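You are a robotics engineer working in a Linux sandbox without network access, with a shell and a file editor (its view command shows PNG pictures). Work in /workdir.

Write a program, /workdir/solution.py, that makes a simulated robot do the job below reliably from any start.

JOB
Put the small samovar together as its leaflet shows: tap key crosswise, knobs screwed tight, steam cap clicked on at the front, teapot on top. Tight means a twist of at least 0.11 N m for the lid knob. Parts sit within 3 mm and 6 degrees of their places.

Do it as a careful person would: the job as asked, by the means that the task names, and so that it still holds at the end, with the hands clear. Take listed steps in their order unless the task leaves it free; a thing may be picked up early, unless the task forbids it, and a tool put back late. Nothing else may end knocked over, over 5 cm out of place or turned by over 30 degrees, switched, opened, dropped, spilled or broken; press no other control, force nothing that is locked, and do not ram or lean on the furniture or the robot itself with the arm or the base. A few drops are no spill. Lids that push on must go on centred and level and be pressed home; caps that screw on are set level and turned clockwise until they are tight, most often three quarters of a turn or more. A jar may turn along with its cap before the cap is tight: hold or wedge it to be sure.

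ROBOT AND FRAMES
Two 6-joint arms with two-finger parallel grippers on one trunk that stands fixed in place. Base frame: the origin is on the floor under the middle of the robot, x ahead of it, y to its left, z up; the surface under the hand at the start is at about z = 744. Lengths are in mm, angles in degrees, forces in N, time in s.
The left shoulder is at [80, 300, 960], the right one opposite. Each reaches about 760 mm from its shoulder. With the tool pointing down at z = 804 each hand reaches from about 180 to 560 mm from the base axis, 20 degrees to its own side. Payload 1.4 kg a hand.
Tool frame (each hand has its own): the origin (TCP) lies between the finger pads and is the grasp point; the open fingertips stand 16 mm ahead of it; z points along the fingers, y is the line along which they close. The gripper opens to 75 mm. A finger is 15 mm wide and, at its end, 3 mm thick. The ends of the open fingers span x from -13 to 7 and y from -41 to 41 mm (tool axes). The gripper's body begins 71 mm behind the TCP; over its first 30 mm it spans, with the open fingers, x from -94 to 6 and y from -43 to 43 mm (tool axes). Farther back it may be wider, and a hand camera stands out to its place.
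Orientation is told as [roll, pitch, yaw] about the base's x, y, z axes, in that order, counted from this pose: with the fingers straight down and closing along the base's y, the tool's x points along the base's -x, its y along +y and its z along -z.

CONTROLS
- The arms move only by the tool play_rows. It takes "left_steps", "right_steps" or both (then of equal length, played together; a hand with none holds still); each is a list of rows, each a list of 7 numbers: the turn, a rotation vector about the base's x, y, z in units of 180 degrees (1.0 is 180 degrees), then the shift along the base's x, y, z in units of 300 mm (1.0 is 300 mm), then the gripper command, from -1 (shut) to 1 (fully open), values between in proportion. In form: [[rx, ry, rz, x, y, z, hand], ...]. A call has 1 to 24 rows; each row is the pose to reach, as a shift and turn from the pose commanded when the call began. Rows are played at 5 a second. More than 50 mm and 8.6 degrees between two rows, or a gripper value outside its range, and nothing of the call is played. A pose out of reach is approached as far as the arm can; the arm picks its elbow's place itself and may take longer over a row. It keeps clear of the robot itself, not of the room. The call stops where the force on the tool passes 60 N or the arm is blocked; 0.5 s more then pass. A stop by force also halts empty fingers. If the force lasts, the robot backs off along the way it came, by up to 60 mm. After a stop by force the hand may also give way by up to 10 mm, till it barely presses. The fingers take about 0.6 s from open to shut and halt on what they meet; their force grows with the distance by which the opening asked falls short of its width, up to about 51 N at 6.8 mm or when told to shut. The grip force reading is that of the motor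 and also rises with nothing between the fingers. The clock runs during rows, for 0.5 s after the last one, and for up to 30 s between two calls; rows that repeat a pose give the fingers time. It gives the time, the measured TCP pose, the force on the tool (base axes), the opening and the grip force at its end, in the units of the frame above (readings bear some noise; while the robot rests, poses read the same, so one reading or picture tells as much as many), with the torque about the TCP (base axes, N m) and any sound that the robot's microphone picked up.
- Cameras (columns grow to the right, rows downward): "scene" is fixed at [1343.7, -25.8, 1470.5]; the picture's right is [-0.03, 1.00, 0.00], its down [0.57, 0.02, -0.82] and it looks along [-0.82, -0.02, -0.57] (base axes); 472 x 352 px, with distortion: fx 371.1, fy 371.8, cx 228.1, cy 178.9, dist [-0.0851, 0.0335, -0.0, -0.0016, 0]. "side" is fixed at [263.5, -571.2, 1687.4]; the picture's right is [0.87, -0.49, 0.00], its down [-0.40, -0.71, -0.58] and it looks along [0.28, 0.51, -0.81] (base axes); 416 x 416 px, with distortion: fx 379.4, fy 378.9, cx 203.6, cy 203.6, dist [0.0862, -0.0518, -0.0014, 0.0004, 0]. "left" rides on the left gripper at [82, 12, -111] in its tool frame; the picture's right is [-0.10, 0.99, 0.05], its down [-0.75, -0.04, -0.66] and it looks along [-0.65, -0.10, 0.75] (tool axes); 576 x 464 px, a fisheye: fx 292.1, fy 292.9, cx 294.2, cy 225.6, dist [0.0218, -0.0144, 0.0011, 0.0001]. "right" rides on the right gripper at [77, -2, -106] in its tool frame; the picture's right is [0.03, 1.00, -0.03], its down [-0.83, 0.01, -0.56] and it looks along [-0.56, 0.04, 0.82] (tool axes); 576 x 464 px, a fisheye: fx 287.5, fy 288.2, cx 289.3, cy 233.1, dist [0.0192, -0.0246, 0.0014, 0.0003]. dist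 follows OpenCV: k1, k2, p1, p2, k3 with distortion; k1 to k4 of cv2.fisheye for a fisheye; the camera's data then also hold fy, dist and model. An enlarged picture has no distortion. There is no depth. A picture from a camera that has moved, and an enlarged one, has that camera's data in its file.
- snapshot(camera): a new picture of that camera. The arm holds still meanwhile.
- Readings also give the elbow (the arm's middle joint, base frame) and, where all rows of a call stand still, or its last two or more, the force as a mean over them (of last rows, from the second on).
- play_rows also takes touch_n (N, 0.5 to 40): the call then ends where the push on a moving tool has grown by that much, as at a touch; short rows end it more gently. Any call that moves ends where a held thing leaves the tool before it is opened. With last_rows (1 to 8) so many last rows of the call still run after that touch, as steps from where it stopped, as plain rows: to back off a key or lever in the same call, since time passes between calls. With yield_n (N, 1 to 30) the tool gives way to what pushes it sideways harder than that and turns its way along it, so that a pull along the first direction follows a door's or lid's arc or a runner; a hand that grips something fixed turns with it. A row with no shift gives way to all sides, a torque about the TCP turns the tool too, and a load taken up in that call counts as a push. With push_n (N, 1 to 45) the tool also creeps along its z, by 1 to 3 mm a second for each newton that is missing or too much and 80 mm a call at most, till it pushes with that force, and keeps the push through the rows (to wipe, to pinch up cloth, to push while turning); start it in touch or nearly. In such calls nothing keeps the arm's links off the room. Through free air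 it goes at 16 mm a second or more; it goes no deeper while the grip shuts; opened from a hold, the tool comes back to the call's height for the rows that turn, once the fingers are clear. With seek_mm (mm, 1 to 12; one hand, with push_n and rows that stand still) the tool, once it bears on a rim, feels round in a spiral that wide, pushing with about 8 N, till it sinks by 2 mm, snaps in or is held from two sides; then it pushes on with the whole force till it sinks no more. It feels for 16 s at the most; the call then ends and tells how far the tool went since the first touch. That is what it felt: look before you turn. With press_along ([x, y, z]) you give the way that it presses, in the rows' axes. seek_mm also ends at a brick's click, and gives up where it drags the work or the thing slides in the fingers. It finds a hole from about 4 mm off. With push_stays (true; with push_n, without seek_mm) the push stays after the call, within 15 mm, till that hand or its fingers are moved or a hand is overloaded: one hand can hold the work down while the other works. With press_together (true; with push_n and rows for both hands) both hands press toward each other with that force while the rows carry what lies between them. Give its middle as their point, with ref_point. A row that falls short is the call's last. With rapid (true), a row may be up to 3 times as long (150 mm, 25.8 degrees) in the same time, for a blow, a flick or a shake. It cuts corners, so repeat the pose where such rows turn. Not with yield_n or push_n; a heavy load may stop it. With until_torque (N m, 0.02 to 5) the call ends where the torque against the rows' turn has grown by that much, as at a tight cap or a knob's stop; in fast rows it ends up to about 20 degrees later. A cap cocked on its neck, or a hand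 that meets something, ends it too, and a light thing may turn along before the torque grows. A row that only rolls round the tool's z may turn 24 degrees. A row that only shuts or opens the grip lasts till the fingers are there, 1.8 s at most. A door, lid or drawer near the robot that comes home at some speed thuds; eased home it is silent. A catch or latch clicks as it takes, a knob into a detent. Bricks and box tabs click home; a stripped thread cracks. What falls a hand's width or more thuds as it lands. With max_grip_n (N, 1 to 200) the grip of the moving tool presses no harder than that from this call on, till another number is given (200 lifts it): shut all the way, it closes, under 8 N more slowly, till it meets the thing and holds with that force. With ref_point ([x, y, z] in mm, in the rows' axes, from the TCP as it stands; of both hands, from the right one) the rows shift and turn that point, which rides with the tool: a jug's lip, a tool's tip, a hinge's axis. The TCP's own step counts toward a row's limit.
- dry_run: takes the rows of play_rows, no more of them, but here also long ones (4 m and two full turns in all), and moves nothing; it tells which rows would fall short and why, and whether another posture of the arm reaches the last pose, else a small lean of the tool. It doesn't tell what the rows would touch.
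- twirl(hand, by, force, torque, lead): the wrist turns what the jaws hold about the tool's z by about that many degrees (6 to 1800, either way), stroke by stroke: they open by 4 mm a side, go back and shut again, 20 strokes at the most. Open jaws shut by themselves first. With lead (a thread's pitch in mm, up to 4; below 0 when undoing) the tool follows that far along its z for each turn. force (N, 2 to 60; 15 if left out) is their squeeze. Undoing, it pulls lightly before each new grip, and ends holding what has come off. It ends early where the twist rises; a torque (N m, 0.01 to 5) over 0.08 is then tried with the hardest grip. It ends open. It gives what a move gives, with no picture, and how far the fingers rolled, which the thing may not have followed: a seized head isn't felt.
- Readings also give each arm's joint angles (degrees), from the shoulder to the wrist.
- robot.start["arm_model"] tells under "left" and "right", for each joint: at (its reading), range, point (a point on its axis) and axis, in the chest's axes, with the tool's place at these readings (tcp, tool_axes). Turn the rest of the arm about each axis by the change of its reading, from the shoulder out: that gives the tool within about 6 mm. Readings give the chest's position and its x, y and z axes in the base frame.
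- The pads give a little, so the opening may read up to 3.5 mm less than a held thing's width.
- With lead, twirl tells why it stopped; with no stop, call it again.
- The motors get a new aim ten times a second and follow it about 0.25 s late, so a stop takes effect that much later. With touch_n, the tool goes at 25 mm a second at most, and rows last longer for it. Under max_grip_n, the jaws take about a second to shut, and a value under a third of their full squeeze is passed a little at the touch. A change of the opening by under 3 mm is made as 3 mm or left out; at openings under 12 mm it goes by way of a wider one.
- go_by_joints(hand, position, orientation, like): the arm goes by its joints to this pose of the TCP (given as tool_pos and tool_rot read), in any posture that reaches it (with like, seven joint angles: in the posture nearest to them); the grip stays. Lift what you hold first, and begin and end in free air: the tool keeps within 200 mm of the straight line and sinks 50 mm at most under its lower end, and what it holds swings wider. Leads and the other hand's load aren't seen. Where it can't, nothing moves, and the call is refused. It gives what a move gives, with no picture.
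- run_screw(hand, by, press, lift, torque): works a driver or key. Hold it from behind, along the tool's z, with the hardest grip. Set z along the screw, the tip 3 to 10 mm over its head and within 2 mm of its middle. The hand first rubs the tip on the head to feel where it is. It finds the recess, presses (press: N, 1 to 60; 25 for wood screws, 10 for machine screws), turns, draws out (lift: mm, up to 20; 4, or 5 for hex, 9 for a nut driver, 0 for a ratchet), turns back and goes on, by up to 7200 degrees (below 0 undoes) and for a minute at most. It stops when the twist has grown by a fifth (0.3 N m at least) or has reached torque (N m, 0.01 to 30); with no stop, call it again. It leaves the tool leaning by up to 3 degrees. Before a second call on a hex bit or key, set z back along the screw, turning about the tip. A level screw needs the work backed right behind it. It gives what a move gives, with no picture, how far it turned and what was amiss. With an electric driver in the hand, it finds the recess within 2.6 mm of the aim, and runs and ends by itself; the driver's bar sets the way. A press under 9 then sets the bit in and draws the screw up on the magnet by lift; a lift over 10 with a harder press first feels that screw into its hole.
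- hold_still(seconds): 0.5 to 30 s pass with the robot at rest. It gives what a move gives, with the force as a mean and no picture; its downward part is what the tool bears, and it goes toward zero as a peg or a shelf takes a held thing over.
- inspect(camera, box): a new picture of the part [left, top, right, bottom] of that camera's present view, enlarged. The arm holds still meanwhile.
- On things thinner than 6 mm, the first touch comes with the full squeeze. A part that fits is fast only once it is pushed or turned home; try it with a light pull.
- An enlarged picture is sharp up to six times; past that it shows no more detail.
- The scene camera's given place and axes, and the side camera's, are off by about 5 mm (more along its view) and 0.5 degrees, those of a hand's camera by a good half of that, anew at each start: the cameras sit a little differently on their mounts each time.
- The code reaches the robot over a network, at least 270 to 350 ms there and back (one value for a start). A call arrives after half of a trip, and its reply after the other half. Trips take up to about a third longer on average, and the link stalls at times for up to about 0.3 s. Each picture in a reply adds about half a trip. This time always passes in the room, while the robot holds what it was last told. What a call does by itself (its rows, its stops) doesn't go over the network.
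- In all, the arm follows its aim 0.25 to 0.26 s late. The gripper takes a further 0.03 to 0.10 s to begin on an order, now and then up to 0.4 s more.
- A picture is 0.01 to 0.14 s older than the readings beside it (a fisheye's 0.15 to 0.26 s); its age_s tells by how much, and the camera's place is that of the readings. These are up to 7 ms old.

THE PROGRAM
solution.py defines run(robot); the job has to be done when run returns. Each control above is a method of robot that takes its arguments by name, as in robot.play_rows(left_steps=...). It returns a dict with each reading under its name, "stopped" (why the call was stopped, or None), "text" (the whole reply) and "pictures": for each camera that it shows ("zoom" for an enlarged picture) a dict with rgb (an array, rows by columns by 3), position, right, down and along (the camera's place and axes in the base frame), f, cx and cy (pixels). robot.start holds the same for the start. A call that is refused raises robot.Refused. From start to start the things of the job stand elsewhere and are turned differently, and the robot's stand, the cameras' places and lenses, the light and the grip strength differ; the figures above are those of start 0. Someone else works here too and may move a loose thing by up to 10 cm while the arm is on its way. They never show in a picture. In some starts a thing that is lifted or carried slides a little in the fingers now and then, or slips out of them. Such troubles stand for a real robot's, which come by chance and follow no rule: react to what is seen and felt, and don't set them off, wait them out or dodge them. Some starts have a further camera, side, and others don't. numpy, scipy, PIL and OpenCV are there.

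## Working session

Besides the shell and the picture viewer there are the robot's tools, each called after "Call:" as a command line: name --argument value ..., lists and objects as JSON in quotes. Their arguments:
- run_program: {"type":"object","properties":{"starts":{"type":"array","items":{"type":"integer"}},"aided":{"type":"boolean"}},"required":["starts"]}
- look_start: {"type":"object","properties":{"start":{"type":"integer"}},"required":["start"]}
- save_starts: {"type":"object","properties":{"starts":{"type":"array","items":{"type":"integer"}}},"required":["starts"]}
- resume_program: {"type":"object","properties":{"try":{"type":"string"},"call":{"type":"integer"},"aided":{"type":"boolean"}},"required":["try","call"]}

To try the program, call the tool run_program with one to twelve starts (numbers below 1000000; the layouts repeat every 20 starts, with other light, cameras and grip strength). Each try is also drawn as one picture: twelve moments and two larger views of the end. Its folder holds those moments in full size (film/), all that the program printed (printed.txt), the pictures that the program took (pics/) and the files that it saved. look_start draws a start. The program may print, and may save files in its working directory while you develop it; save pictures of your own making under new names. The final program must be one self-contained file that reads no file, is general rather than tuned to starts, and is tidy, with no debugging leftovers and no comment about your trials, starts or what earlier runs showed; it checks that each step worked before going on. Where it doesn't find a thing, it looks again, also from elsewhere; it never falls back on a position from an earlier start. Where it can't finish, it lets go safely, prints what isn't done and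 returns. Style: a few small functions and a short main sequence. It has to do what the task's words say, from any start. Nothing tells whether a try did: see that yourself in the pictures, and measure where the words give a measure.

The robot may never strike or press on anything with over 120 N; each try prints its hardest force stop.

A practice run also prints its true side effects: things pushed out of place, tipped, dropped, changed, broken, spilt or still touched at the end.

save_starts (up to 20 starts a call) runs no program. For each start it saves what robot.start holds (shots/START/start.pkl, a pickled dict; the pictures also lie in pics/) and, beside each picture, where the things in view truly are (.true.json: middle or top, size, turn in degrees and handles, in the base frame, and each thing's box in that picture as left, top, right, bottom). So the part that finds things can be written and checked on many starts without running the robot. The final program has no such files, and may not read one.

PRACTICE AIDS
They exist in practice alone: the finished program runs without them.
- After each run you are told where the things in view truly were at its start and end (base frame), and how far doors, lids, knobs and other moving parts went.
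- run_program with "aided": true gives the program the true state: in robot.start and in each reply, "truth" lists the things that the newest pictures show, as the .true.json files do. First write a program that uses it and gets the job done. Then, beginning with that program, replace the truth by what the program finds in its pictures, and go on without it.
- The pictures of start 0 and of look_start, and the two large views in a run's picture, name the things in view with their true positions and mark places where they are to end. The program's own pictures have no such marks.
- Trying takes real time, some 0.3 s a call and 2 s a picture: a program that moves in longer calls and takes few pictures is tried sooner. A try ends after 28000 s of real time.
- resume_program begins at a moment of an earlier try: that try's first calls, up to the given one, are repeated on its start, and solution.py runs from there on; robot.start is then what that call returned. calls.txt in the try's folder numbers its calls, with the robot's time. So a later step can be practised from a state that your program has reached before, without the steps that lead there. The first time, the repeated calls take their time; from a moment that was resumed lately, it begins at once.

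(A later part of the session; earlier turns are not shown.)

```bash
cd /workdir; cat tools/pp.py; ls runs/067_start182; ls runs/067_start182/pics | grep png | tr '\n' ' '; echo; head -c 5000 runs/067_start182/calls.txt
```

```text
"""pp.py [sSIZE] run:n,n : the program's own pictures of a plain run"""
import sys,cv2,json,numpy as np
sys.path.insert(0,'/workdir/dev')
from vis import tile
ims=[]; size=400
for a in sys.argv[1:]:
    if a[0]=='s': size=int(a[1:]); continue
    run,ns=a.split(':')
    for n in ns.split(','):
        p=f'/workdir/runs/{run.replace("_","_start")}/pics/{int(n):03d}_zoom'; im=cv2.imread(p+'.png')[...,::-1]; j=json.load(open(p+'.json'))
        k=size/max(im.shape[:2]); im=cv2.resize(im,None,fx=k,fy=k,interpolation=cv2.INTER_AREA)
        if j['down'][2]>0: im=im[::-1,::-1]
        im=im.copy(); cv2.putText(im,n,(4,16),0,.55,(255,255,0),2); ims.append(im); print(n,j['position'],np.round(j['along'],2),np.round(j['down'],2))
tile(ims,'/tmp/o.jpg',min(1600//size,len(ims)),1)
calls.txt
film
film.png
pics
printed.txt
solution.py
000_left.png 000_right.png 000_scene.png 000_side.png 001_left.png 002_zoom.png 003_right.png 004_zoom.png 008_zoom.png 009_zoom.png 011_zoom.png 012_zoom.png 013_zoom.png 014_zoom.png 015_zoom.png 017_zoom.png 018_zoom.png 019_zoom.png 020_zoom.png 024_zoom.png 026_zoom.png 030_zoom.png 034_zoom.png 040_zoom.png 043_zoom.png 044_zoom.png 052_zoom.png 053_zoom.png 054_zoom.png 055_zoom.png 056_zoom.png 058_zoom.png 059_zoom.png 060_zoom.png 061_zoom.png 062_zoom.png 065_zoom.png 066_zoom.png 073_zoom.png 074_zoom.png 075_zoom.png 076_zoom.png 077_zoom.png 078_zoom.png 080_zoom.png 081_zoom.png 082_zoom.png 083_zoom.png 086_zoom.png 087_zoom.png 094_zoom.png 095_zoom.png 096_zoom.png 097_zoom.png 098_zoom.png 099_zoom.png 100_zoom.png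 101_zoom.png 102_zoom.png 104_zoom.png 107_zoom.png 108_zoom.png 114_zoom.png 115_zoom.png 116_zoom.png 117_zoom.png 118_zoom.png 120_zoom.png 121_zoom.png 122_zoom.png 123_zoom.png 124_zoom.png 127_zoom.png 128_zoom.png 134_zoom.png 135_zoom.png 136_zoom.png 137_zoom.png 138_zoom.png 139_zoom.png 140_zoom.png 141_zoom.png 143_zoom.png 144_zoom.png 146_zoom.png 147_zoom.png 153_zoom.png 154_zoom.png 155_zoom.png 156_zoom.png 158_zoom.png 159_zoom.png 160_zoom.png 161_zoom.png 162_zoom.png 163_zoom.png 166_zoom.png 167_zoom.png 173_zoom.png 174_zoom.png 175_zoom.png 176_zoom.png 177_zoom.png 178_zoom.png 179_zoom.png 180_zoom.png 181_zoom.png 182_zoom.png 185_zoom.png 186_zoom.png 191_zoom.png 192_zoom.png 194_zoom.png 195_zoom.png 196_zoom.png 197_zoom.png 198_zoom.png 199_zoom.png 200_zoom.png 201_zoom.png 203_zoom.png 204_zoom.png 210_zoom.png 211_zoom.png 212_zoom.png 213_zoom.png 215_zoom.png 216_zoom.png 217_zoom.png 218_zoom.png 219_zoom.png 220_zoom.png 222_zoom.png 223_zoom.png 227_zoom.png 
1 0.2 s snapshot
2 0.8 s inspect
3 1.5 s snapshot
4 2.0 s inspect
5 6.1 s play_rows
6 10.6 s play_rows
7 11.0 s inspect
8 12.1 s inspect
9 13.4 s inspect
10 14.6 s inspect
11 16.0 s inspect
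12 16.6 s inspect
13 17.3 s inspect
14 17.9 s inspect
15 18.7 s inspect
16 19.6 s inspect
17 23.8 s inspect
18 34.0 s play_rows
19 34.3 s inspect
20 38.0 s play_rows
21 38.4 s inspect
22 43.8 s play_rows
23 45.1 s play_rows
24 45.5 s inspect
25 47.5 s play_rows
26 51.4 s play_rows
27 51.8 s inspect
28 55.9 s play_rows
29 60.5 s play_rows
30 62.8 s play_rows
31 65.2 s play_rows
32 65.6 s inspect
33 69.9 s play_rows
34 70.3 s inspect
35 71.0 s inspect
36 75.3 s play_rows
37 77.4 s play_rows
38 81.3 s play_rows
39 85.2 s play_rows
40 85.6 s inspect
41 87.0 s inspect
42 88.6 s inspect
43 89.9 s inspect
44 91.6 s inspect
45 92.2 s inspect
46 93.0 s inspect
47 93.6 s inspect
48 94.4 s inspect
49 95.4 s inspect
50 104.2 s play_rows
51 104.6 s inspect
52 105.3 s inspect
53 109.5 s play_rows
54 111.7 s play_rows
55 115.5 s play_rows
56 119.3 s play_rows
57 119.7 s inspect
58 121.0 s inspect
59 122.4 s inspect
60 123.7 s inspect
61 125.4 s inspect
62 126.1 s inspect
63 126.9 s inspect
64 127.4 s inspect
65 128.2 s inspect
66 129.3 s inspect
67 138.2 s play_rows
68 138.6 s inspect
69 139.3 s inspect
70 143.5 s play_rows
71 145.6 s play_rows
72 149.4 s play_rows
73 153.3 s play_rows
74 153.7 s inspect
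75 155.0 s inspect
76 156.4 s inspect
77 157.8 s inspect
78 159.3 s inspect
79 159.9 s inspect
80 160.8 s inspect
81 161.3 s inspect
82 162.1 s inspect
83 163.2 s inspect
84 172.2 s play_rows
85 172.6 s inspect
86 173.4 s inspect
87 177.6 s play_rows
88 179.7 s play_rows
89 183.5 s play_rows
90 187.6 s play_rows
91 188.0 s inspect
92 189.3 s inspect
93 190.7 s inspect
94 192.0 s inspect
95 193.6 s inspect
96 194.2 s inspect
97 195.0 s inspect
98 195.7 s inspect
99 196.4 s inspect
100 197.5 s inspect
101 206.6 s play_rows
102 206.9 s inspect
103 207.7 s inspect
104 211.9 s play_rows
105 214.0 s play_rows
106 217.8 s play_rows
107 221.7 s play_rows
108 222.0 s inspect
109 223.4 s inspect
110 224.9 s inspect
111 226.2 s inspect
112 227.8 s inspect
113 228.4 s inspect
114 229.2 s inspect
115 229.8 s inspect
116 230.5 s inspect
117 231.6 s inspect
118 240.6 s play_rows
119 241.0 s inspect
120 241.7 s inspect
121 245.9 s play_rows
122 248.0 s play_rows
123 251.7 s play_rows
124 255.6 s play_rows
125 255.9 s inspect
126 257.3 s inspect
127 258.7 s inspect
128 260.0 s inspect
129 261.6 s inspect
130 262.3 s inspect
131 263.0 s inspect
132 263.6 s inspect
133 264.4 s inspect
134 265.5 s inspect
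135 274.3 s play_rows
136 274.7 s inspect
137 275.4 s inspect
138 279.6 s play_rows
139 281.7 s play_rows
140 285.4 s play_rows
141 289.3 s play_rows
142 289.7 s inspect
143 291.0 s inspect
144 292.4 s inspect
145 293.6 s inspect
146 295.1 s inspect
147 295.7 s inspect
148 296.5 s inspect
149 297.1 s inspect
150 297.8 s inspect
151 298.9 s inspect
152 307.7 s play_rows
153 308.1 s inspect
154 308.9 s inspect
155 313.1 s play_rows
156 315.2 s play_rows
157 318.9 s play_rows
158 322.8 s play_rows
159 323.2 s inspect
160 324.6 s inspect
161 326.1 s inspect
162 327.4 s inspect
163 328.9 s inspect
164 329.6 s inspect
165 330.3 s inspect
166 330.9 s inspect
167 331.7 s inspect
168 332.7 s inspect
169 341.1 s play_rows
170 341.5 s inspect
171 342.2 s inspect
172 346.4 s play_rows
173 348.5 s play_rows
174 352.3 s play_rows
175 356.2 s play_rows
176 356.6 s inspect
177 357.8 s inspect
178 359.2 s inspect
179 360.5 s inspect
180 362.1 s inspect
181 362.7 s inspect
182 363.4 s inspect
183 364.1 s inspect
184 364.8 s inspect
185 365.8 s inspect
186 374.1 s play_rows
187 374.5 s inspect
188 375.2 s inspect
189 379.4 s play_rows
190 381.6 s play_rows
191 382.0 s inspect
192 386.6 s play_rows
193 390.5 s play_rows
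194 394.4 s play_rows
195 395.7 s play_rows
196 397.4 s play_rows
197 399.3 s play_rows
198 404.9 s play_rows
199 409.2 s play_rows
200 413.2 s play_rows
```

View /workdir/runs/067_start182/film.png

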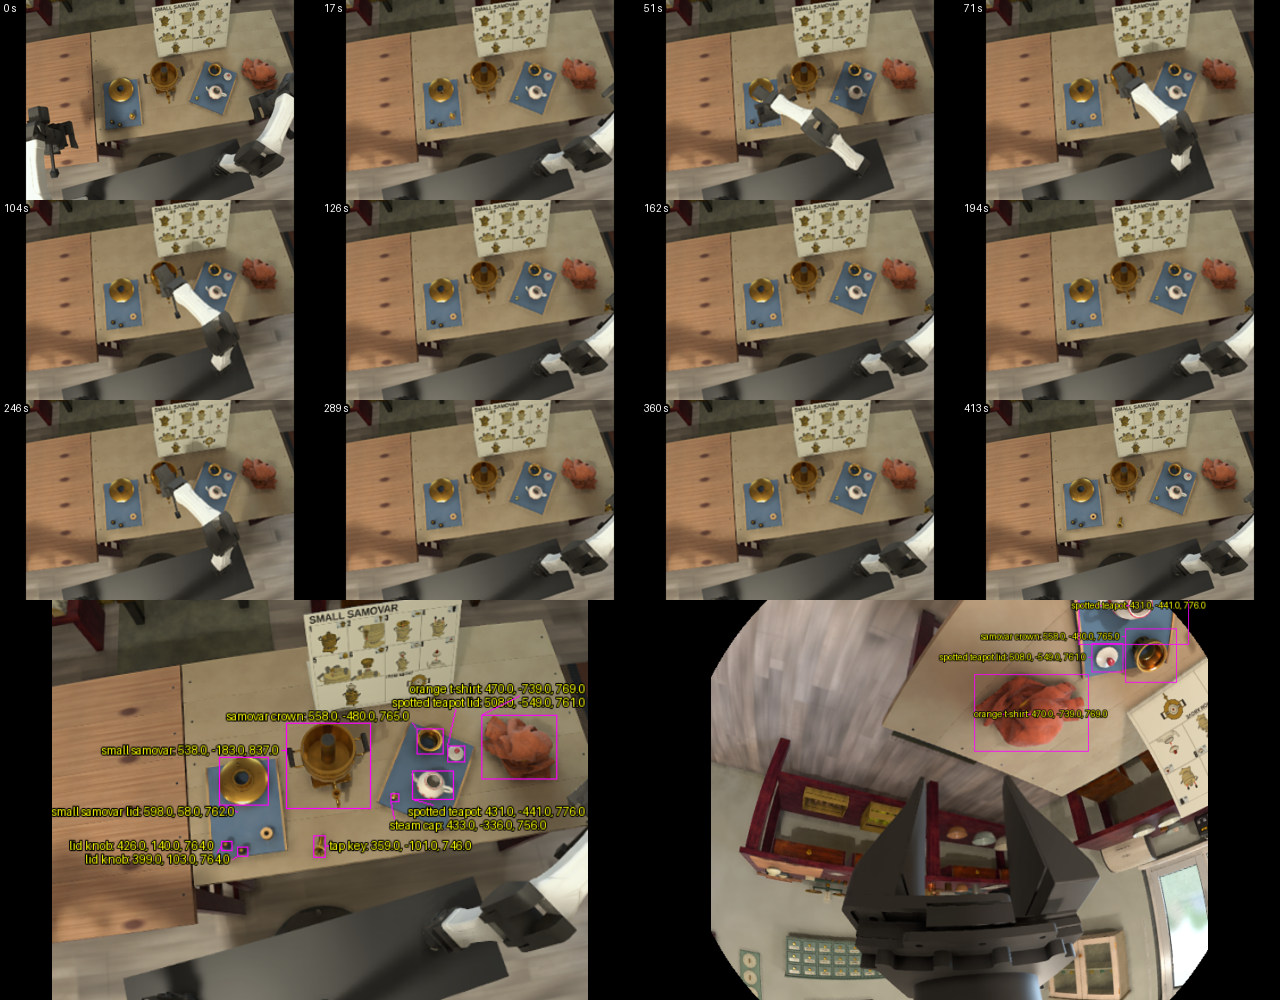

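```bash
cd /workdir; python tools/pp.py s400 067_182:30,34,40,43,44,65,66,227; grep -n "not to be seen between" -B45 -A25 solution.py | head -170
```

```text
30 [464.1, -102.1, 932.8] [-0.15  0.86 -0.49] [-0.04  0.49  0.87]
34 [456.1, -89.2, 887.3] [-0.15  0.86 -0.49] [-0.04  0.49  0.87]
40 [452.7, -87.8, 894.7] [-0.16  0.85 -0.5 ] [-0.02  0.51  0.86]
43 [340.5, -171.8, 969.2] [ 0.88 -0.03 -0.48] [ 0.48 -0.03  0.88]
44 [340.6, -171.8, 969.2] [ 0.88 -0.03 -0.48] [ 0.48 -0.03  0.88]
65 [339.5, -175.7, 972.8] [ 0.88 -0.04 -0.47] [ 0.47 -0.03  0.88]
66 [339.5, -175.7, 972.8] [ 0.88 -0.04 -0.47] [ 0.47 -0.03  0.88]
227 [283.4, -169.5, 884.3] [ 0.75  0.46 -0.47] [0.41 0.24 0.88]
1848-    move = approach(bench, thing, plan)
1849-    take_hold(move.arm, thing, thing.pose @ move.grasp, move.width)
1850-    thing.seated, thing.taken_from = False, thing.pose
1851-    move.arm.rise(32)
1852-    see_held(bench, move.arm, 6)
1853-    return move
1854-
1855-
1856-def let_go(arm):
1857-    """Takes back any push and opens the fingers."""
1858-    if arm.held and not arm.held.seated:
1859-        arm.held.pose = arm.pose @ arm.hold
1860-    arm.held, arm.claim = None, []
1861-    arm.ease()
1862-    arm.set_grip(arm.width + PLAY)
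1863-
1864-
1865-def release(arm):
1866-    """Lets go and draws the hand back."""
1867-    if arm.held or arm.grip == 0:
1868-        let_go(arm)
1869-    arm.creep(arm.pose, backed_off(arm.pose, arm.width, 30), vantage(arm.pose, arm.width))
1870-
1871-
1872-def set_down(bench, arm, goals):
1873-    """Sets the held thing down at the easiest of some poses."""
1874-    _, goal = min((placing(bench, arm, T, 30, {0: 0}) for T in goals or [arm.held.pose]), key=lambda option: option[0])
1875-    travel(bench, arm, raised(goal, 25) @ inv(arm.hold))
1876-    see_held(bench, arm, 6)
1877-    arm.settle(raised(goal, 10) @ inv(arm.hold), 1.2)
1878-    arm.lower(goal @ inv(arm.hold), 12)
1879-    release(arm)
1880-
1881-
1882-def line_up(bench, arm):
1883-    """Brings the held part just over its seat. Gives the pose that it is to have there."""
1884-    thing = arm.held
1885-    turn = inv(thing.goal) @ seating(bench, arm)[1]
1886-
1887-    def over(height):
1888-        return raised(thing.goal @ turn, thing.depth + height) @ inv(arm.hold)
1889-
1890-    travel(bench, arm, over(30))
1891-    for reach, turns in [(20, 30)] + 3 * [(5, 0)]:
1892-        if see_held(bench, arm, 8).match < FAIR and see_held(bench, arm, 15).match < FAIR:
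1893:            raise Trouble("it is not to be seen between the fingers")
1894-        spot(bench, arm, thing.parent, reach, turns, (thing.goal[:3, 3] + thing.depth * UP, 35))
1895-        in_line = reach == 5 and norm(gap(arm.pose, over(7))[:2]) < 2.5
1896-        arm.settle(over(7), 0.7 if in_line else 1.2)
1897-        if in_line:
1898-            break
1899-    return thing.goal @ turn
1900-
1901-
1902-def sink(bench, arm, goal):
1903-    """Lowers the held part to a pose, rubbing it round where it is held up. Gives the height that is left."""
1904-    hold = arm.hold
1905-    if 2.5 < arm.lower(goal @ inv(hold)) < 12:  # it may only have slid in the fingers
1906-        see_held(bench, arm, 8)
1907-        arm.hold = arm.hold if norm(gap(hold, arm.hold)[:3]) > 2.5 else hold
1908-    tool = goal @ inv(arm.hold)
1909-    left, before = gap(tool, arm.pose)[2], np.inf
1910-    while 2.5 < left < before - 1.5:
1911-        arm.rub(raised(tool, left), 2.5)
1912-        left, before = gap(tool, arm.pose)[2], left
1913-        if left < before - 1.5:
1914-            left = arm.lower(tool)
1915-    if left < 4 and not arm.held.loose_fit:
1916-        arm.rub(tool, 0)
1917-    return gap(tool, arm.pose)[2]
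1918-
```

View /tmp/o.jpg

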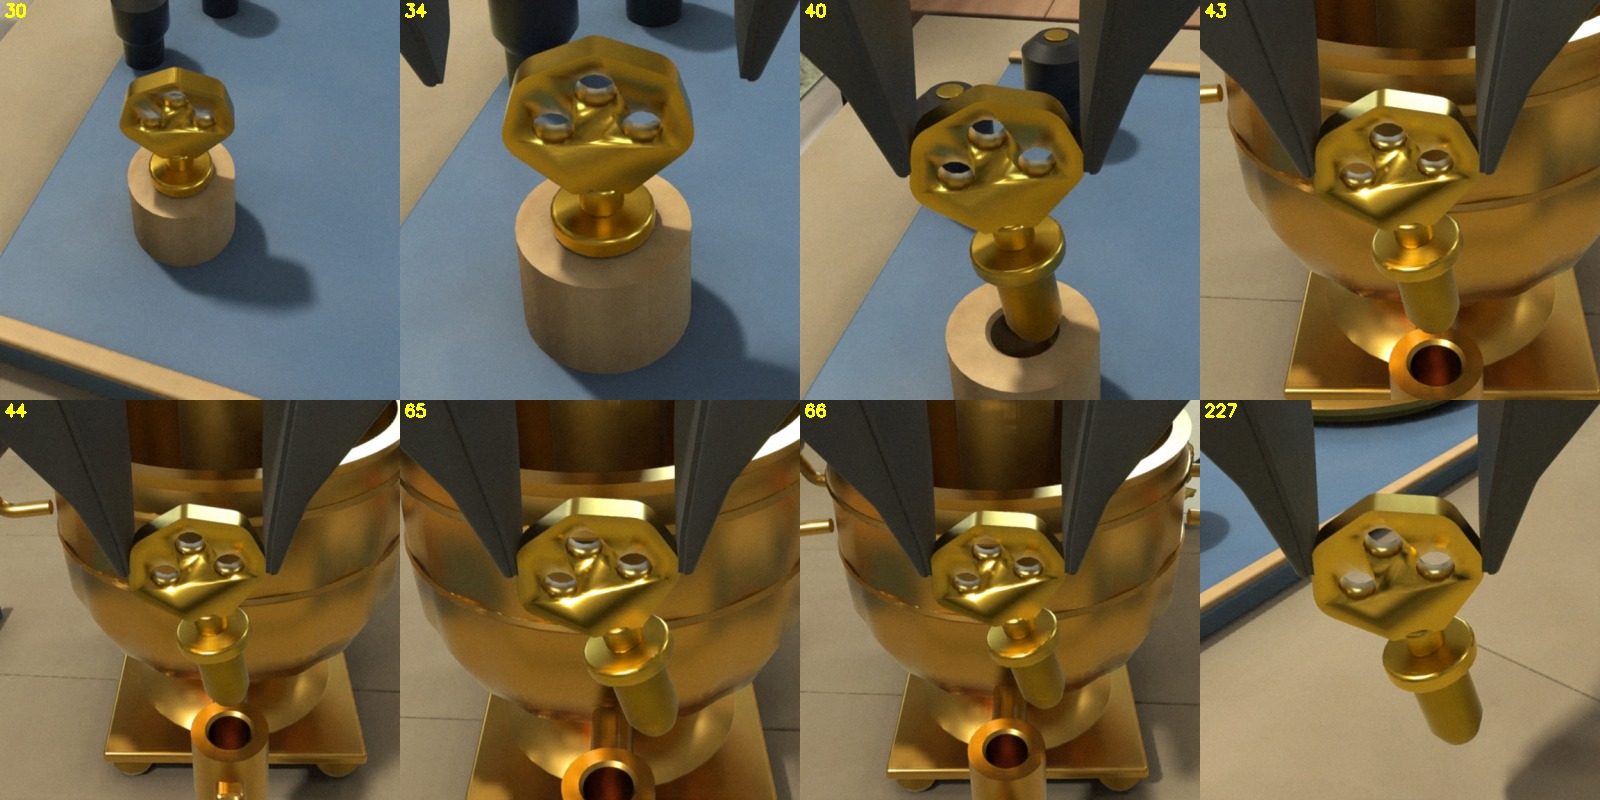

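```bash
cd /workdir; ls src; sed -n 1645,1850p solution.py
```

```text
a_geometry.py
b_models.py
c_vision.py
d_arm.py
e_world.py
f_plan.py
g_sight.py
h_steps.py
# ---------------------------------------------------------------- handling

TIGHT = 0.11  # N m


def parking(arm):
    return aimed(65 * arm.side, 25, [230, 630 * arm.side, 1060])


def make_way(arm):
    """Takes an arm from its starting pose up and out of the cameras' view."""
    up = aimed(heading(arm.pose[:3, 3] - arm.base), 25, [*arm.pose[:2, 3], 1060])
    arm.follow(glide([arm.pose, up, aimed(30 * arm.side, 25, [370, 480 * arm.side, 1060]), parking(arm)], arm.base), 45)


def travel(bench, arm, goal):
    """Takes a hand to a goal by a clear way."""
    arm.follow(route(bench, arm, goal), 40)


def parked(arm):
    return norm(gap(arm.pose, parking(arm))[:3]) < 60


def park(bench, arm):
    if not parked(arm):
        travel(bench, arm, parking(arm))


def take_stock(bench):
    """Clears the view and finds everything. If the fixed cameras miss the samovar, the hands look over the table too."""
    for arm in bench.arms:
        make_way(arm)
    for k, arm in enumerate(bench.arms):
        with contextlib.suppress(Trouble):
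            return survey(bench, bench.arms[:k])
        travel(bench, arm, aimed(-50 * arm.side, 45, [350, 200 * arm.side, 1060]))
    survey(bench, bench.arms)


def overlook(bench, arm, turn):
    """Takes a hand to where its camera has the whole samovar in view."""
    base = bench.body.pose[:3, 3]
    bearing = heading(base - arm.base) + turn
    tools = np.array([aimed(bearing, 35, base + rot(bearing * UP) @ [-back, 0, 290]) for back in range(120, 400, 10)])
    travel(bench, arm, tools[np.minimum(posture(arm.base, tools)[0], 6).argmax()])


def get_bearings(bench, arm):
    """Learns an arm's errors from two looks at the samovar, before it goes near anything."""
    for turn in (25, -20):
        overlook(bench, arm, turn)
        if arm.finger_match < 0.33:
            arm.find_fingers()
        if see(bench, arm, bench.body, 45, 85 if bench.begun else 180).match > FAIR:
            arm.knows_errors = True


def clasp(arm, thing, tool, width):
    """Shuts the fingers on a thing, at a tool pose close by. Gives the thing's pose in the tool's frame.

    Close over a board the last of the way is not corrected, so that fingers which touch the board do not press on.
    """
    low = not thing.seated and apply(tool, FINGERTIP)[2] < apply(thing.pose, thing.shape.corners)[:, 2].min() + 10
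    if not arm.settle(raised(tool, 4 * low), 1.0):
        raise Trouble("the fingers have met something")
    if low:
        arm.creep(tool)
    hold, arm.width = inv(arm.pose) @ thing.pose, width
    arm.set_grip(0, max_grip_n=thing.squeeze)
    if abs(arm.opening + 1.5 - width) > 3.5:
        raise Trouble(f"the fingers have missed the {thing.name}")
    return hold


def take_hold(arm, thing, tool, width):
    arm.hold = clasp(arm, thing, tool, width)
    arm.held, thing.astray = thing, False


def straddle(arm, thing, tool, width):
    """Lays the fingers, some way apart, onto a thing."""
    arm.set_grip(width, max_grip_n=thing.squeeze)
    if not arm.settle(raised(tool, 4), 1.0):
        raise Trouble("the fingers have met something")
    arm.creep(raised(tool, -1))
    arm.held, arm.hold, arm.width = thing, inv(tool) @ thing.pose, width


def lookout(bench, place):
    """The arm and the tool pose that give the clearest view of a place on the table."""
    options, obstacles = [], bench.obstacles(with_boards=False)
    for arm in bench.arms:
        tools = np.array([aimed(heading(place - arm.base) + turn, lean, place) @ shift(-18, 0, -172)
                          for turn in range(-80, 81, 20) for lean in range(-30, 51, 10)])
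        sight = place + np.linspace(0.15, 0.9, 12)[:, None] * ((tools @ arm.mount)[:, None, :3, 3] - place)
        room = np.minimum(posture(arm.base, tools)[0], clearance(bench, arm, tools, WIDE_OPEN, obstacles)[:, 0] - 15)
        merit = room + 0.3 * distance_of(sight, np.zeros(12), obstacles) - 20 * tools[:, 2, 2] - norm(place - arm.base) / 50
        options += [(m, arm, tool) for m, tool in zip(merit[room > 4], tools[room > 4])]
    return max(options, key=lambda option: option[0], default=(0, None, None))[1:]


def call_up(bench, arm):
    """Gets an arm ready for work, and the other one out of its way."""
    if not bench.other(arm).claim:
        park(bench, bench.other(arm))
    if not arm.knows_errors:
        get_bearings(bench, arm)


def hiding_places(bench, thing):
    """The places at which to look for a missing part, the likeliest first."""
    hints = [*thing.last_near, thing.home.centre]
    grid = [np.array([x, y, bench.level]) for x in range(210, 661, 112) for y in range(-660, 661, 120)]
    grid = [place for place in grid if norm((place - bench.body.pose[:3, 3])[:2]) > 45]
    return bench.ledges(thing) + sorted(grid, key=lambda place: min(norm((place - hint)[:2]) for hint in hints))[:36]


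def seek(bench, thing):
    """Looks for a missing part with the hands' cameras. A search that has been broken off goes on where it was."""
    thing.unsearched = thing.unsearched or hiding_places(bench, thing)
    while thing.unsearched:
        place = thing.unsearched.pop(0)
        arm, tool = lookout(bench, place)
        if arm:
            call_up(bench, arm)
            travel(bench, arm, tool)
            if find_nearby(bench, arm, thing, place, 90):
                return
    raise Trouble("it is nowhere to be seen")


def make_out(bench, arm, thing, reach):
    """Finds a thing with the camera of a hand that has come for it."""
    if thing is bench.body:
        spot(bench, arm, thing, reach, 25)
    elif thing.seated:
        misfit(bench, arm, thing, reach)
    elif see(bench, arm, thing, reach, 180).match < FAIR:
        if not any(find_nearby(bench, arm, thing, thing.centre, wider) for wider in (45, 120)):
            thing.miss()
            raise Trouble("it is not where it was")
    thing.sure = True


def misfit(bench, arm, thing, reach=15.0):
    """Looks at a seated part and at what it sits on. Gives the angle by which it is turned from its place."""
    widest = 85 if thing is bench.lid and thing.done else 180
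    for at_parent, at_thing in [((reach, 25), (6, 25)), ((45, 85), (35, widest))][not thing.sure:]:
        spot(bench, arm, thing.parent, *at_parent)
        if see(bench, arm, thing, *at_thing, anchor=False).match > FAIR:
            break
    else:
        if thing.sure or thing.tight or thing.done and thing is not bench.key:
            thing.sure = False
        else:
            thing.lose(thing.centre)
            find_cocked(bench, arm, thing)
        raise Trouble(f"the {thing.name} is not to be seen on its seat")
    error, fast = gap(thing.goal, thing.pose), thing.done or thing.tight or thing.fastens and thing.sure
    thing.sure = True
    if norm(error[:3]) > 6 + thing.rest * thing.fastens and not fast:
        thing.seated = False
        raise Trouble("it does not sit in its place")
    return wrap(error[5], thing.period) if thing.period else 0


def visit(bench, thing, planner):
    """Brings a hand, with open fingers, to where it sees the grasp that a planner picks. Gives the planner's move."""
    move = planner(bench, thing)
    if move.cost > 50:
        raise OutOfReach(f"no grasp of the {thing.name} is in reach")
    call_up(bench, move.arm)
    travel(bench, move.arm, vantage(thing.pose @ move.grasp, move.width))
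    move.arm.set_grip(move.width + PLAY)
    return move


def approach(bench, thing, planner):
    """Brings a hand just short of the grasp that a planner picks. Gives the planner's move."""
    for reach in (25, 15, 15, 15, 15):
        expected, move = thing.pose, visit(bench, thing, planner)
        arm = move.arm
        make_out(bench, arm, thing, reach)
        tools = np.array([thing.pose @ move.grasp])
        room = min(posture(arm.base, tools)[0][0], clearance(bench, arm, tools, arm.grip, [])[0, 0] + 6)
        if norm(gap(expected, thing.pose)) < 5 and room > 1:
            break
    else:
        raise Trouble("it does not lie still")
    travel(bench, arm, backed_off(thing.pose @ move.grasp, move.width, 26))
    arm.settle(backed_off(thing.pose @ move.grasp, move.width, 22), 2.0)
    if see(bench, arm, thing).match < FAIR:
        raise Trouble("it is not to be seen from close by")
    arm.creep(backed_off(thing.pose @ move.grasp, move.width, 20))
    return move


def pick(bench, thing):
    """Takes a part up for its next move, and gives that move."""
    if plan_turn(bench, thing).cost > 50:
        thing.miss()
        raise Trouble("no hand gets at it where it seems to be")
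    move = approach(bench, thing, plan)
    take_hold(move.arm, thing, thing.pose @ move.grasp, move.width)
    thing.seated, thing.taken_from = False, thing.pose
```

```bash
cd /workdir; sed -n 1918,2122p solution.py; grep -n "^def \|^class " solution.py | sed -n 1,200p | awk -F'[ (:]' '{printf "%s:%s ", $1,$3}'
```

```text
def insert(bench, arm):
    """Sets the held part into its seat, as far as it goes without force."""
    thing = arm.held
    for attempt, distance in enumerate((0, 0, 1.5, 1.5, 1.5, 2.5, 2.5, 2.5)):
        aside = shift(*(rot(137.5 * attempt * UP) @ [distance, 0, 0]))
        goal = raised(line_up(bench, arm), thing.rest)
        left = sink(bench, arm, aside @ goal)
        if left < 2.5:
            thing.pose, thing.seated = goal, True
            return
        arm.rise(max(thing.depth - thing.rest - left, 0) + 14)
    raise Trouble("it does not go into its seat")


def seat(bench, thing):
    """Takes a loose part to its seat, by way of stopovers if need be. Gives the arm that has set it there."""
    if thing.pose is None:
        seek(bench, thing)
    arm = bench.holder(thing)
    if arm and seating(bench, arm)[0] > 30:
        set_down(bench, arm, stopovers(bench, thing))
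    for _ in range(4):
        if not bench.holder(thing):
            move = pick(bench, thing)
            if move.stopover is not None:
                set_down(bench, move.arm, [move.stopover])
    arm = bench.holder(thing)
    if not arm:
        raise Trouble("no grasp suits its seat")
    insert(bench, arm)
    release(arm)
    return arm


def steady(bench, part, planner):
    """Has one hand hold the samovar by a handle, for the other one to work at a part."""
    move = approach(bench, bench.body, partial(plan_hold, part=part, planner=planner))
    tool = bench.body.pose @ move.grasp
    clasp(move.arm, bench.body, tool, move.width)
    move.arm.claim = [tool, vantage(tool, move.width)]


def draw_closer(bench, near_enough):
    """Slides the samovar by a handle toward where the hands reach it best, if it is far from there."""
    if norm(bench.body.pose[:2, 3] - HANDY) > near_enough:
        move = approach(bench, bench.body, plan_drag)
        hold = clasp(move.arm, bench.body, bench.body.pose @ move.grasp, move.width)
        move.arm.creep(move.stopover @ inv(hold))
        bench.update(bench.body, move.stopover)
        release(move.arm)
        if bench.lid.done and not bench.crown.seated:  # the lid turns at a jolt
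            bench.lid.sure = False
            check_seat(bench, visit(bench, bench.lid, plan_turn).arm, bench.lid)


def stroke(bench, arm, sweep, drift):
    """Turns the held knob clockwise and leads it back by its drift. Near the thread's end it goes in short steps and
    braces the lid against turning along. Tells whether the twist has stayed well over TIGHT."""
    knob, start = arm.held, arm.pose
    angle, excess, last = 0, 0.0, knob.turned >= FREE_THREAD
    brace, against = 1.0 * last, unit(np.cross(UP, knob.centre - bench.lid.centre))
    while angle < sweep + 12 * (excess > 0):
        step = sweep if not last else 2 if excess else 6
        path = [shift(*(-drift * a / sweep)) @ about(knob.centre, -a * UP) @ start for a in range(angle, angle + step + 1, 2)]
        arm.creep(*path, push=steadying(bench, knob, 7) + brace * against)
        angle, knob.turned = angle + step, knob.turned + step
        brace = np.clip(brace + 0.25 * gap(arm.pose, path[-1])[:3] @ against, -2, 6)
        excess = max(excess + arm.twist - 1.5 * TIGHT, 0) * last
        if excess > 0.15:
            return True
    return False


def wind(bench, knob, end):
    """Turns a knob on its stud, stroke by stroke, till it is tight or has turned by end degrees in all. Gives the arm."""
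    move = approach(bench, knob, plan_strokes)
    arm, place = move.arm, knob.centre
    while True:
        take_hold(arm, knob, knob.pose @ move.grasp, move.width)
        knob.tight = stroke(bench, arm, min(move.sweep, end - knob.turned), (knob.centre - place)[:2])
        if knob.tight or knob.turned >= end:
            release(arm)
            return arm
        let_go(arm)
        arm.follow([about(knob.centre, -a * UP) @ knob.pose @ move.grasp for a in range(move.sweep, -1, -5)], 9)
        if see(bench, arm, knob, anchor=False).match < FAIR:
            raise Trouble("it is not to be seen on its stud")


def screw_tight(bench, knob):
    """Runs a knob down its stud, then tightens it. Gives the arm."""
    if knob.turned < FREE_THREAD:
        wind(bench, knob, FREE_THREAD)
    steady(bench, knob, plan_strokes)
    arm = wind(bench, knob, knob.turned + FREE_THREAD)
    if not knob.tight:
        knob.sure = False
        raise Trouble("it does not come tight")
    knob.pose = knob.goal
    return arm


def press_home(bench, cap):
    """Presses the steam cap onto its vent, harder and harder till it clicks. Gives the arm.

    The grip slackens along with the push, so that the fingers cannot prise the cap off again.
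    """
    if cap.presses:
        draw_closer(bench, 80)
    if not cap.presses % 2:
        steady(bench, cap, plan_press)
    move = approach(bench, cap, plan_press)
    arm, engage = move.arm, straddle if move.width == ASTRIDE else take_hold
    engage(arm, cap, cap.pose @ move.grasp, move.width)
    tool, way, cap.presses = raised(arm.pose, -2), steadying(bench, cap, 1), cap.presses + 1
    limit = hardest_push(arm.base, tool, cap.centre, way)
    forces = np.linspace(0, limit, int(limit / 4) + 2)
    for reached in forces[1:]:
        if not arm.press(tool, reached * way) or bench.clicked and reached > 6 or arm.load > 46:
            break
    for force in forces[forces < reached][::-1]:
        arm.press(tool, force * way, max_grip_n=round(force + 4))
    release(arm)
    if not bench.clicked:
        raise Trouble("it has not clicked on")
    cap.pose = cap.goal
    return arm


def straighten(bench, thing, turn):
    """Turns a seated part about its axis. Any but the key is raised a little for that, and centred. Gives the arm."""
    lifted = thing is not bench.key
    step = np.r_[gap(thing.pose, thing.goal)[:2] * lifted, 0, 0, 0, turn]
    move = approach(bench, thing, partial(plan_turn, turn=turn))
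    arm, start = move.arm, raised(thing.pose, 1.5 * lifted)
    take_hold(arm, thing, thing.pose @ move.grasp, move.width)
    if thing.loose_fit:
        see_held(bench, arm)
    path = [moved(start, share * step) @ inv(arm.hold) for share in np.linspace(0, 1, 8)]
    arm.creep(*path)
    arm.settle(path[-1], 0.7 if thing.loose_fit else 1.0)
    bench.update(thing, moved(thing.pose, step))
    release(arm)
    return arm


def sweep_round(bench, key):
    """Turns the seated key farther than a hand can turn with it: one finger pushes a wing along. Gives the arm."""
    move = approach(bench, key, plan_sweep)
    arm, tool, wing = move.arm, key.pose @ move.grasp, key.pose[:3, 0]
    across, ahead = tool[:3, 1], np.cross(tool[:3, 1], UP)
    aside = -7.5 * across * np.sign(across @ (wing * (wing @ ahead) + 0.3 * bench.body.pose[:3, 1]))
    start = shift(*(aside - 26 * ahead)) @ tool
    arm.creep(raised(start, 20))
    arm.set_grip(25)
    arm.settle(start, 1.0)
    arm.creep(shift(*(aside + 4 * ahead)) @ tool)
    key.pose = key.pose @ spin(gap(key.pose, key.goal)[5])
    take_hold(arm, key, tool, 6)
    release(arm)
    return arm


def check_seat(bench, arm, thing):
    """Makes sure that a part sits in its place, and sets it straight if need be."""
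    leeway = 1.2 if thing.done else 1.0
    for _ in range(9):
        if thing is bench.pot:
            overlook(bench, arm, 0)
        turn = misfit(bench, arm, thing)
        if max(abs(turn) / thing.turn_tolerance, norm(gap(thing.goal, thing.pose)[:2]) / thing.shift_tolerance) < leeway:
            if not thing.loose_fit:
                bench.update(thing, thing.goal @ spin(turn))
            return
        leeway = min(leeway + 0.15 * (abs(turn) < 15), 1.45)
        far_off = thing is bench.key and abs(turn) > 45
        arm = sweep_round(bench, thing) if far_off else straighten(bench, thing, -np.clip(turn, -35, 35))
    raise Trouble("it does not sit straight")


def install(bench, thing):
    """Puts a part in its place, makes it fast and checks it."""
    arm = None if thing.seated else seat(bench, thing)
    if thing in bench.knobs and not thing.tight:
        arm = screw_tight(bench, thing)
    if thing is bench.cap and not bench.clicked:
        arm = press_home(bench, thing)
    check_seat(bench, arm or visit(bench, thing, plan_turn).arm, thing)
    for part in thing.disturbs:
        check_seat(bench, visit(bench, part, plan_turn).arm, part)
    for arm in bench.arms:
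        if arm.claim:
            release(arm)


def back_out(bench, arm, upward):
    """Takes a hand a little away from what it is at: straight up with a loose part, else open and back."""
    if upward or arm.held and not arm.held.seated:
        arm.rise(arm.held.depth + 15 if arm.held else 40)
    elif arm.held or arm.grip == 0 or clearance(bench, arm, arm.pose[None], arm.opening, bench.obstacles())[0, 0] < 12:
        release(arm)


23:Trouble 27:OutOfReach 33:rot 37:rotvec 41:pose 47:shift 51:spin 55:about 61:inv 65:apply 69:unit 73:wrap 77:heading 81:angle_between 85:swing 90:moved 95:raised 99:gap 108:Lathe 160:Hull 179:Placed 191:Balls 203:box 207:rod 214:tube 219:Shape 278:band 282:dot 328:fingers 342:Lens 366:Picture 414:outline 439:normals 446:edges_across 461:slopes 468:trust_in 472:pull 481:Fit 488:firmness 492:explore 518:refine 534:slide 555:peaks 562:best_turn 579:candidates 597:locate 613:fit_near 622:enlarge 643:aimed 648:posture 671:joint_axes 679:bent 686:yielding 692:hardest_push 698:glide 714:Arm 902:Grip 911:Thing 971:Bench 1129:hand_balls 1142:distance_of 1153:arm_balls 1165:room_taken 1171:clearance 1179:route 1229:grasps 1248:backed_off 1256:vantage 1261:awkwardness 1283:grasp_costs 1296:Move 1308:stopovers 1322:plan 1340:placing 1348:seating 1352:plan_turn 1358:plan_sweep 1367:steadying 1372:plan_strokes 1384:plan_press 1403:plan_hold 1415:plan_drag 1426:in_sight 1435:tinted 1439:likeness 1456:resting_spread 1462:search 1484:view_of 1492:sight_samovar 1502:find_samovar 1518:find_board 1539:upright 1544:see 1579:spot 1585:see_held 1598:find 1612:find_nearby 1622:find_cocked 1633:survey 1650:parking 1654:make_way 1660:travel 1665:parked 1669:park 1674:take_stock 1685:overlook 1693:get_bearings 1703:clasp 1720:take_hold 1725:straddle 1734:lookout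 1747:call_up 1755:hiding_places 1763:seek 1777:make_out 1790:misfit 1812:visit 1823:approach 1843:pick 1856:let_go 1865:release 1872:set_down 1882:line_up 1902:sink 1920:insert 1934:seat 1954:steady 1962:draw_closer 1975:stroke 1993:wind 2009:screw_tight 2022:press_home 2049:straighten 2066:sweep_round 2083:check_seat 2100:install 2115:back_out 2123:withdraw 2137:recover 2148:assemble 2162:finish 2173:run 
```

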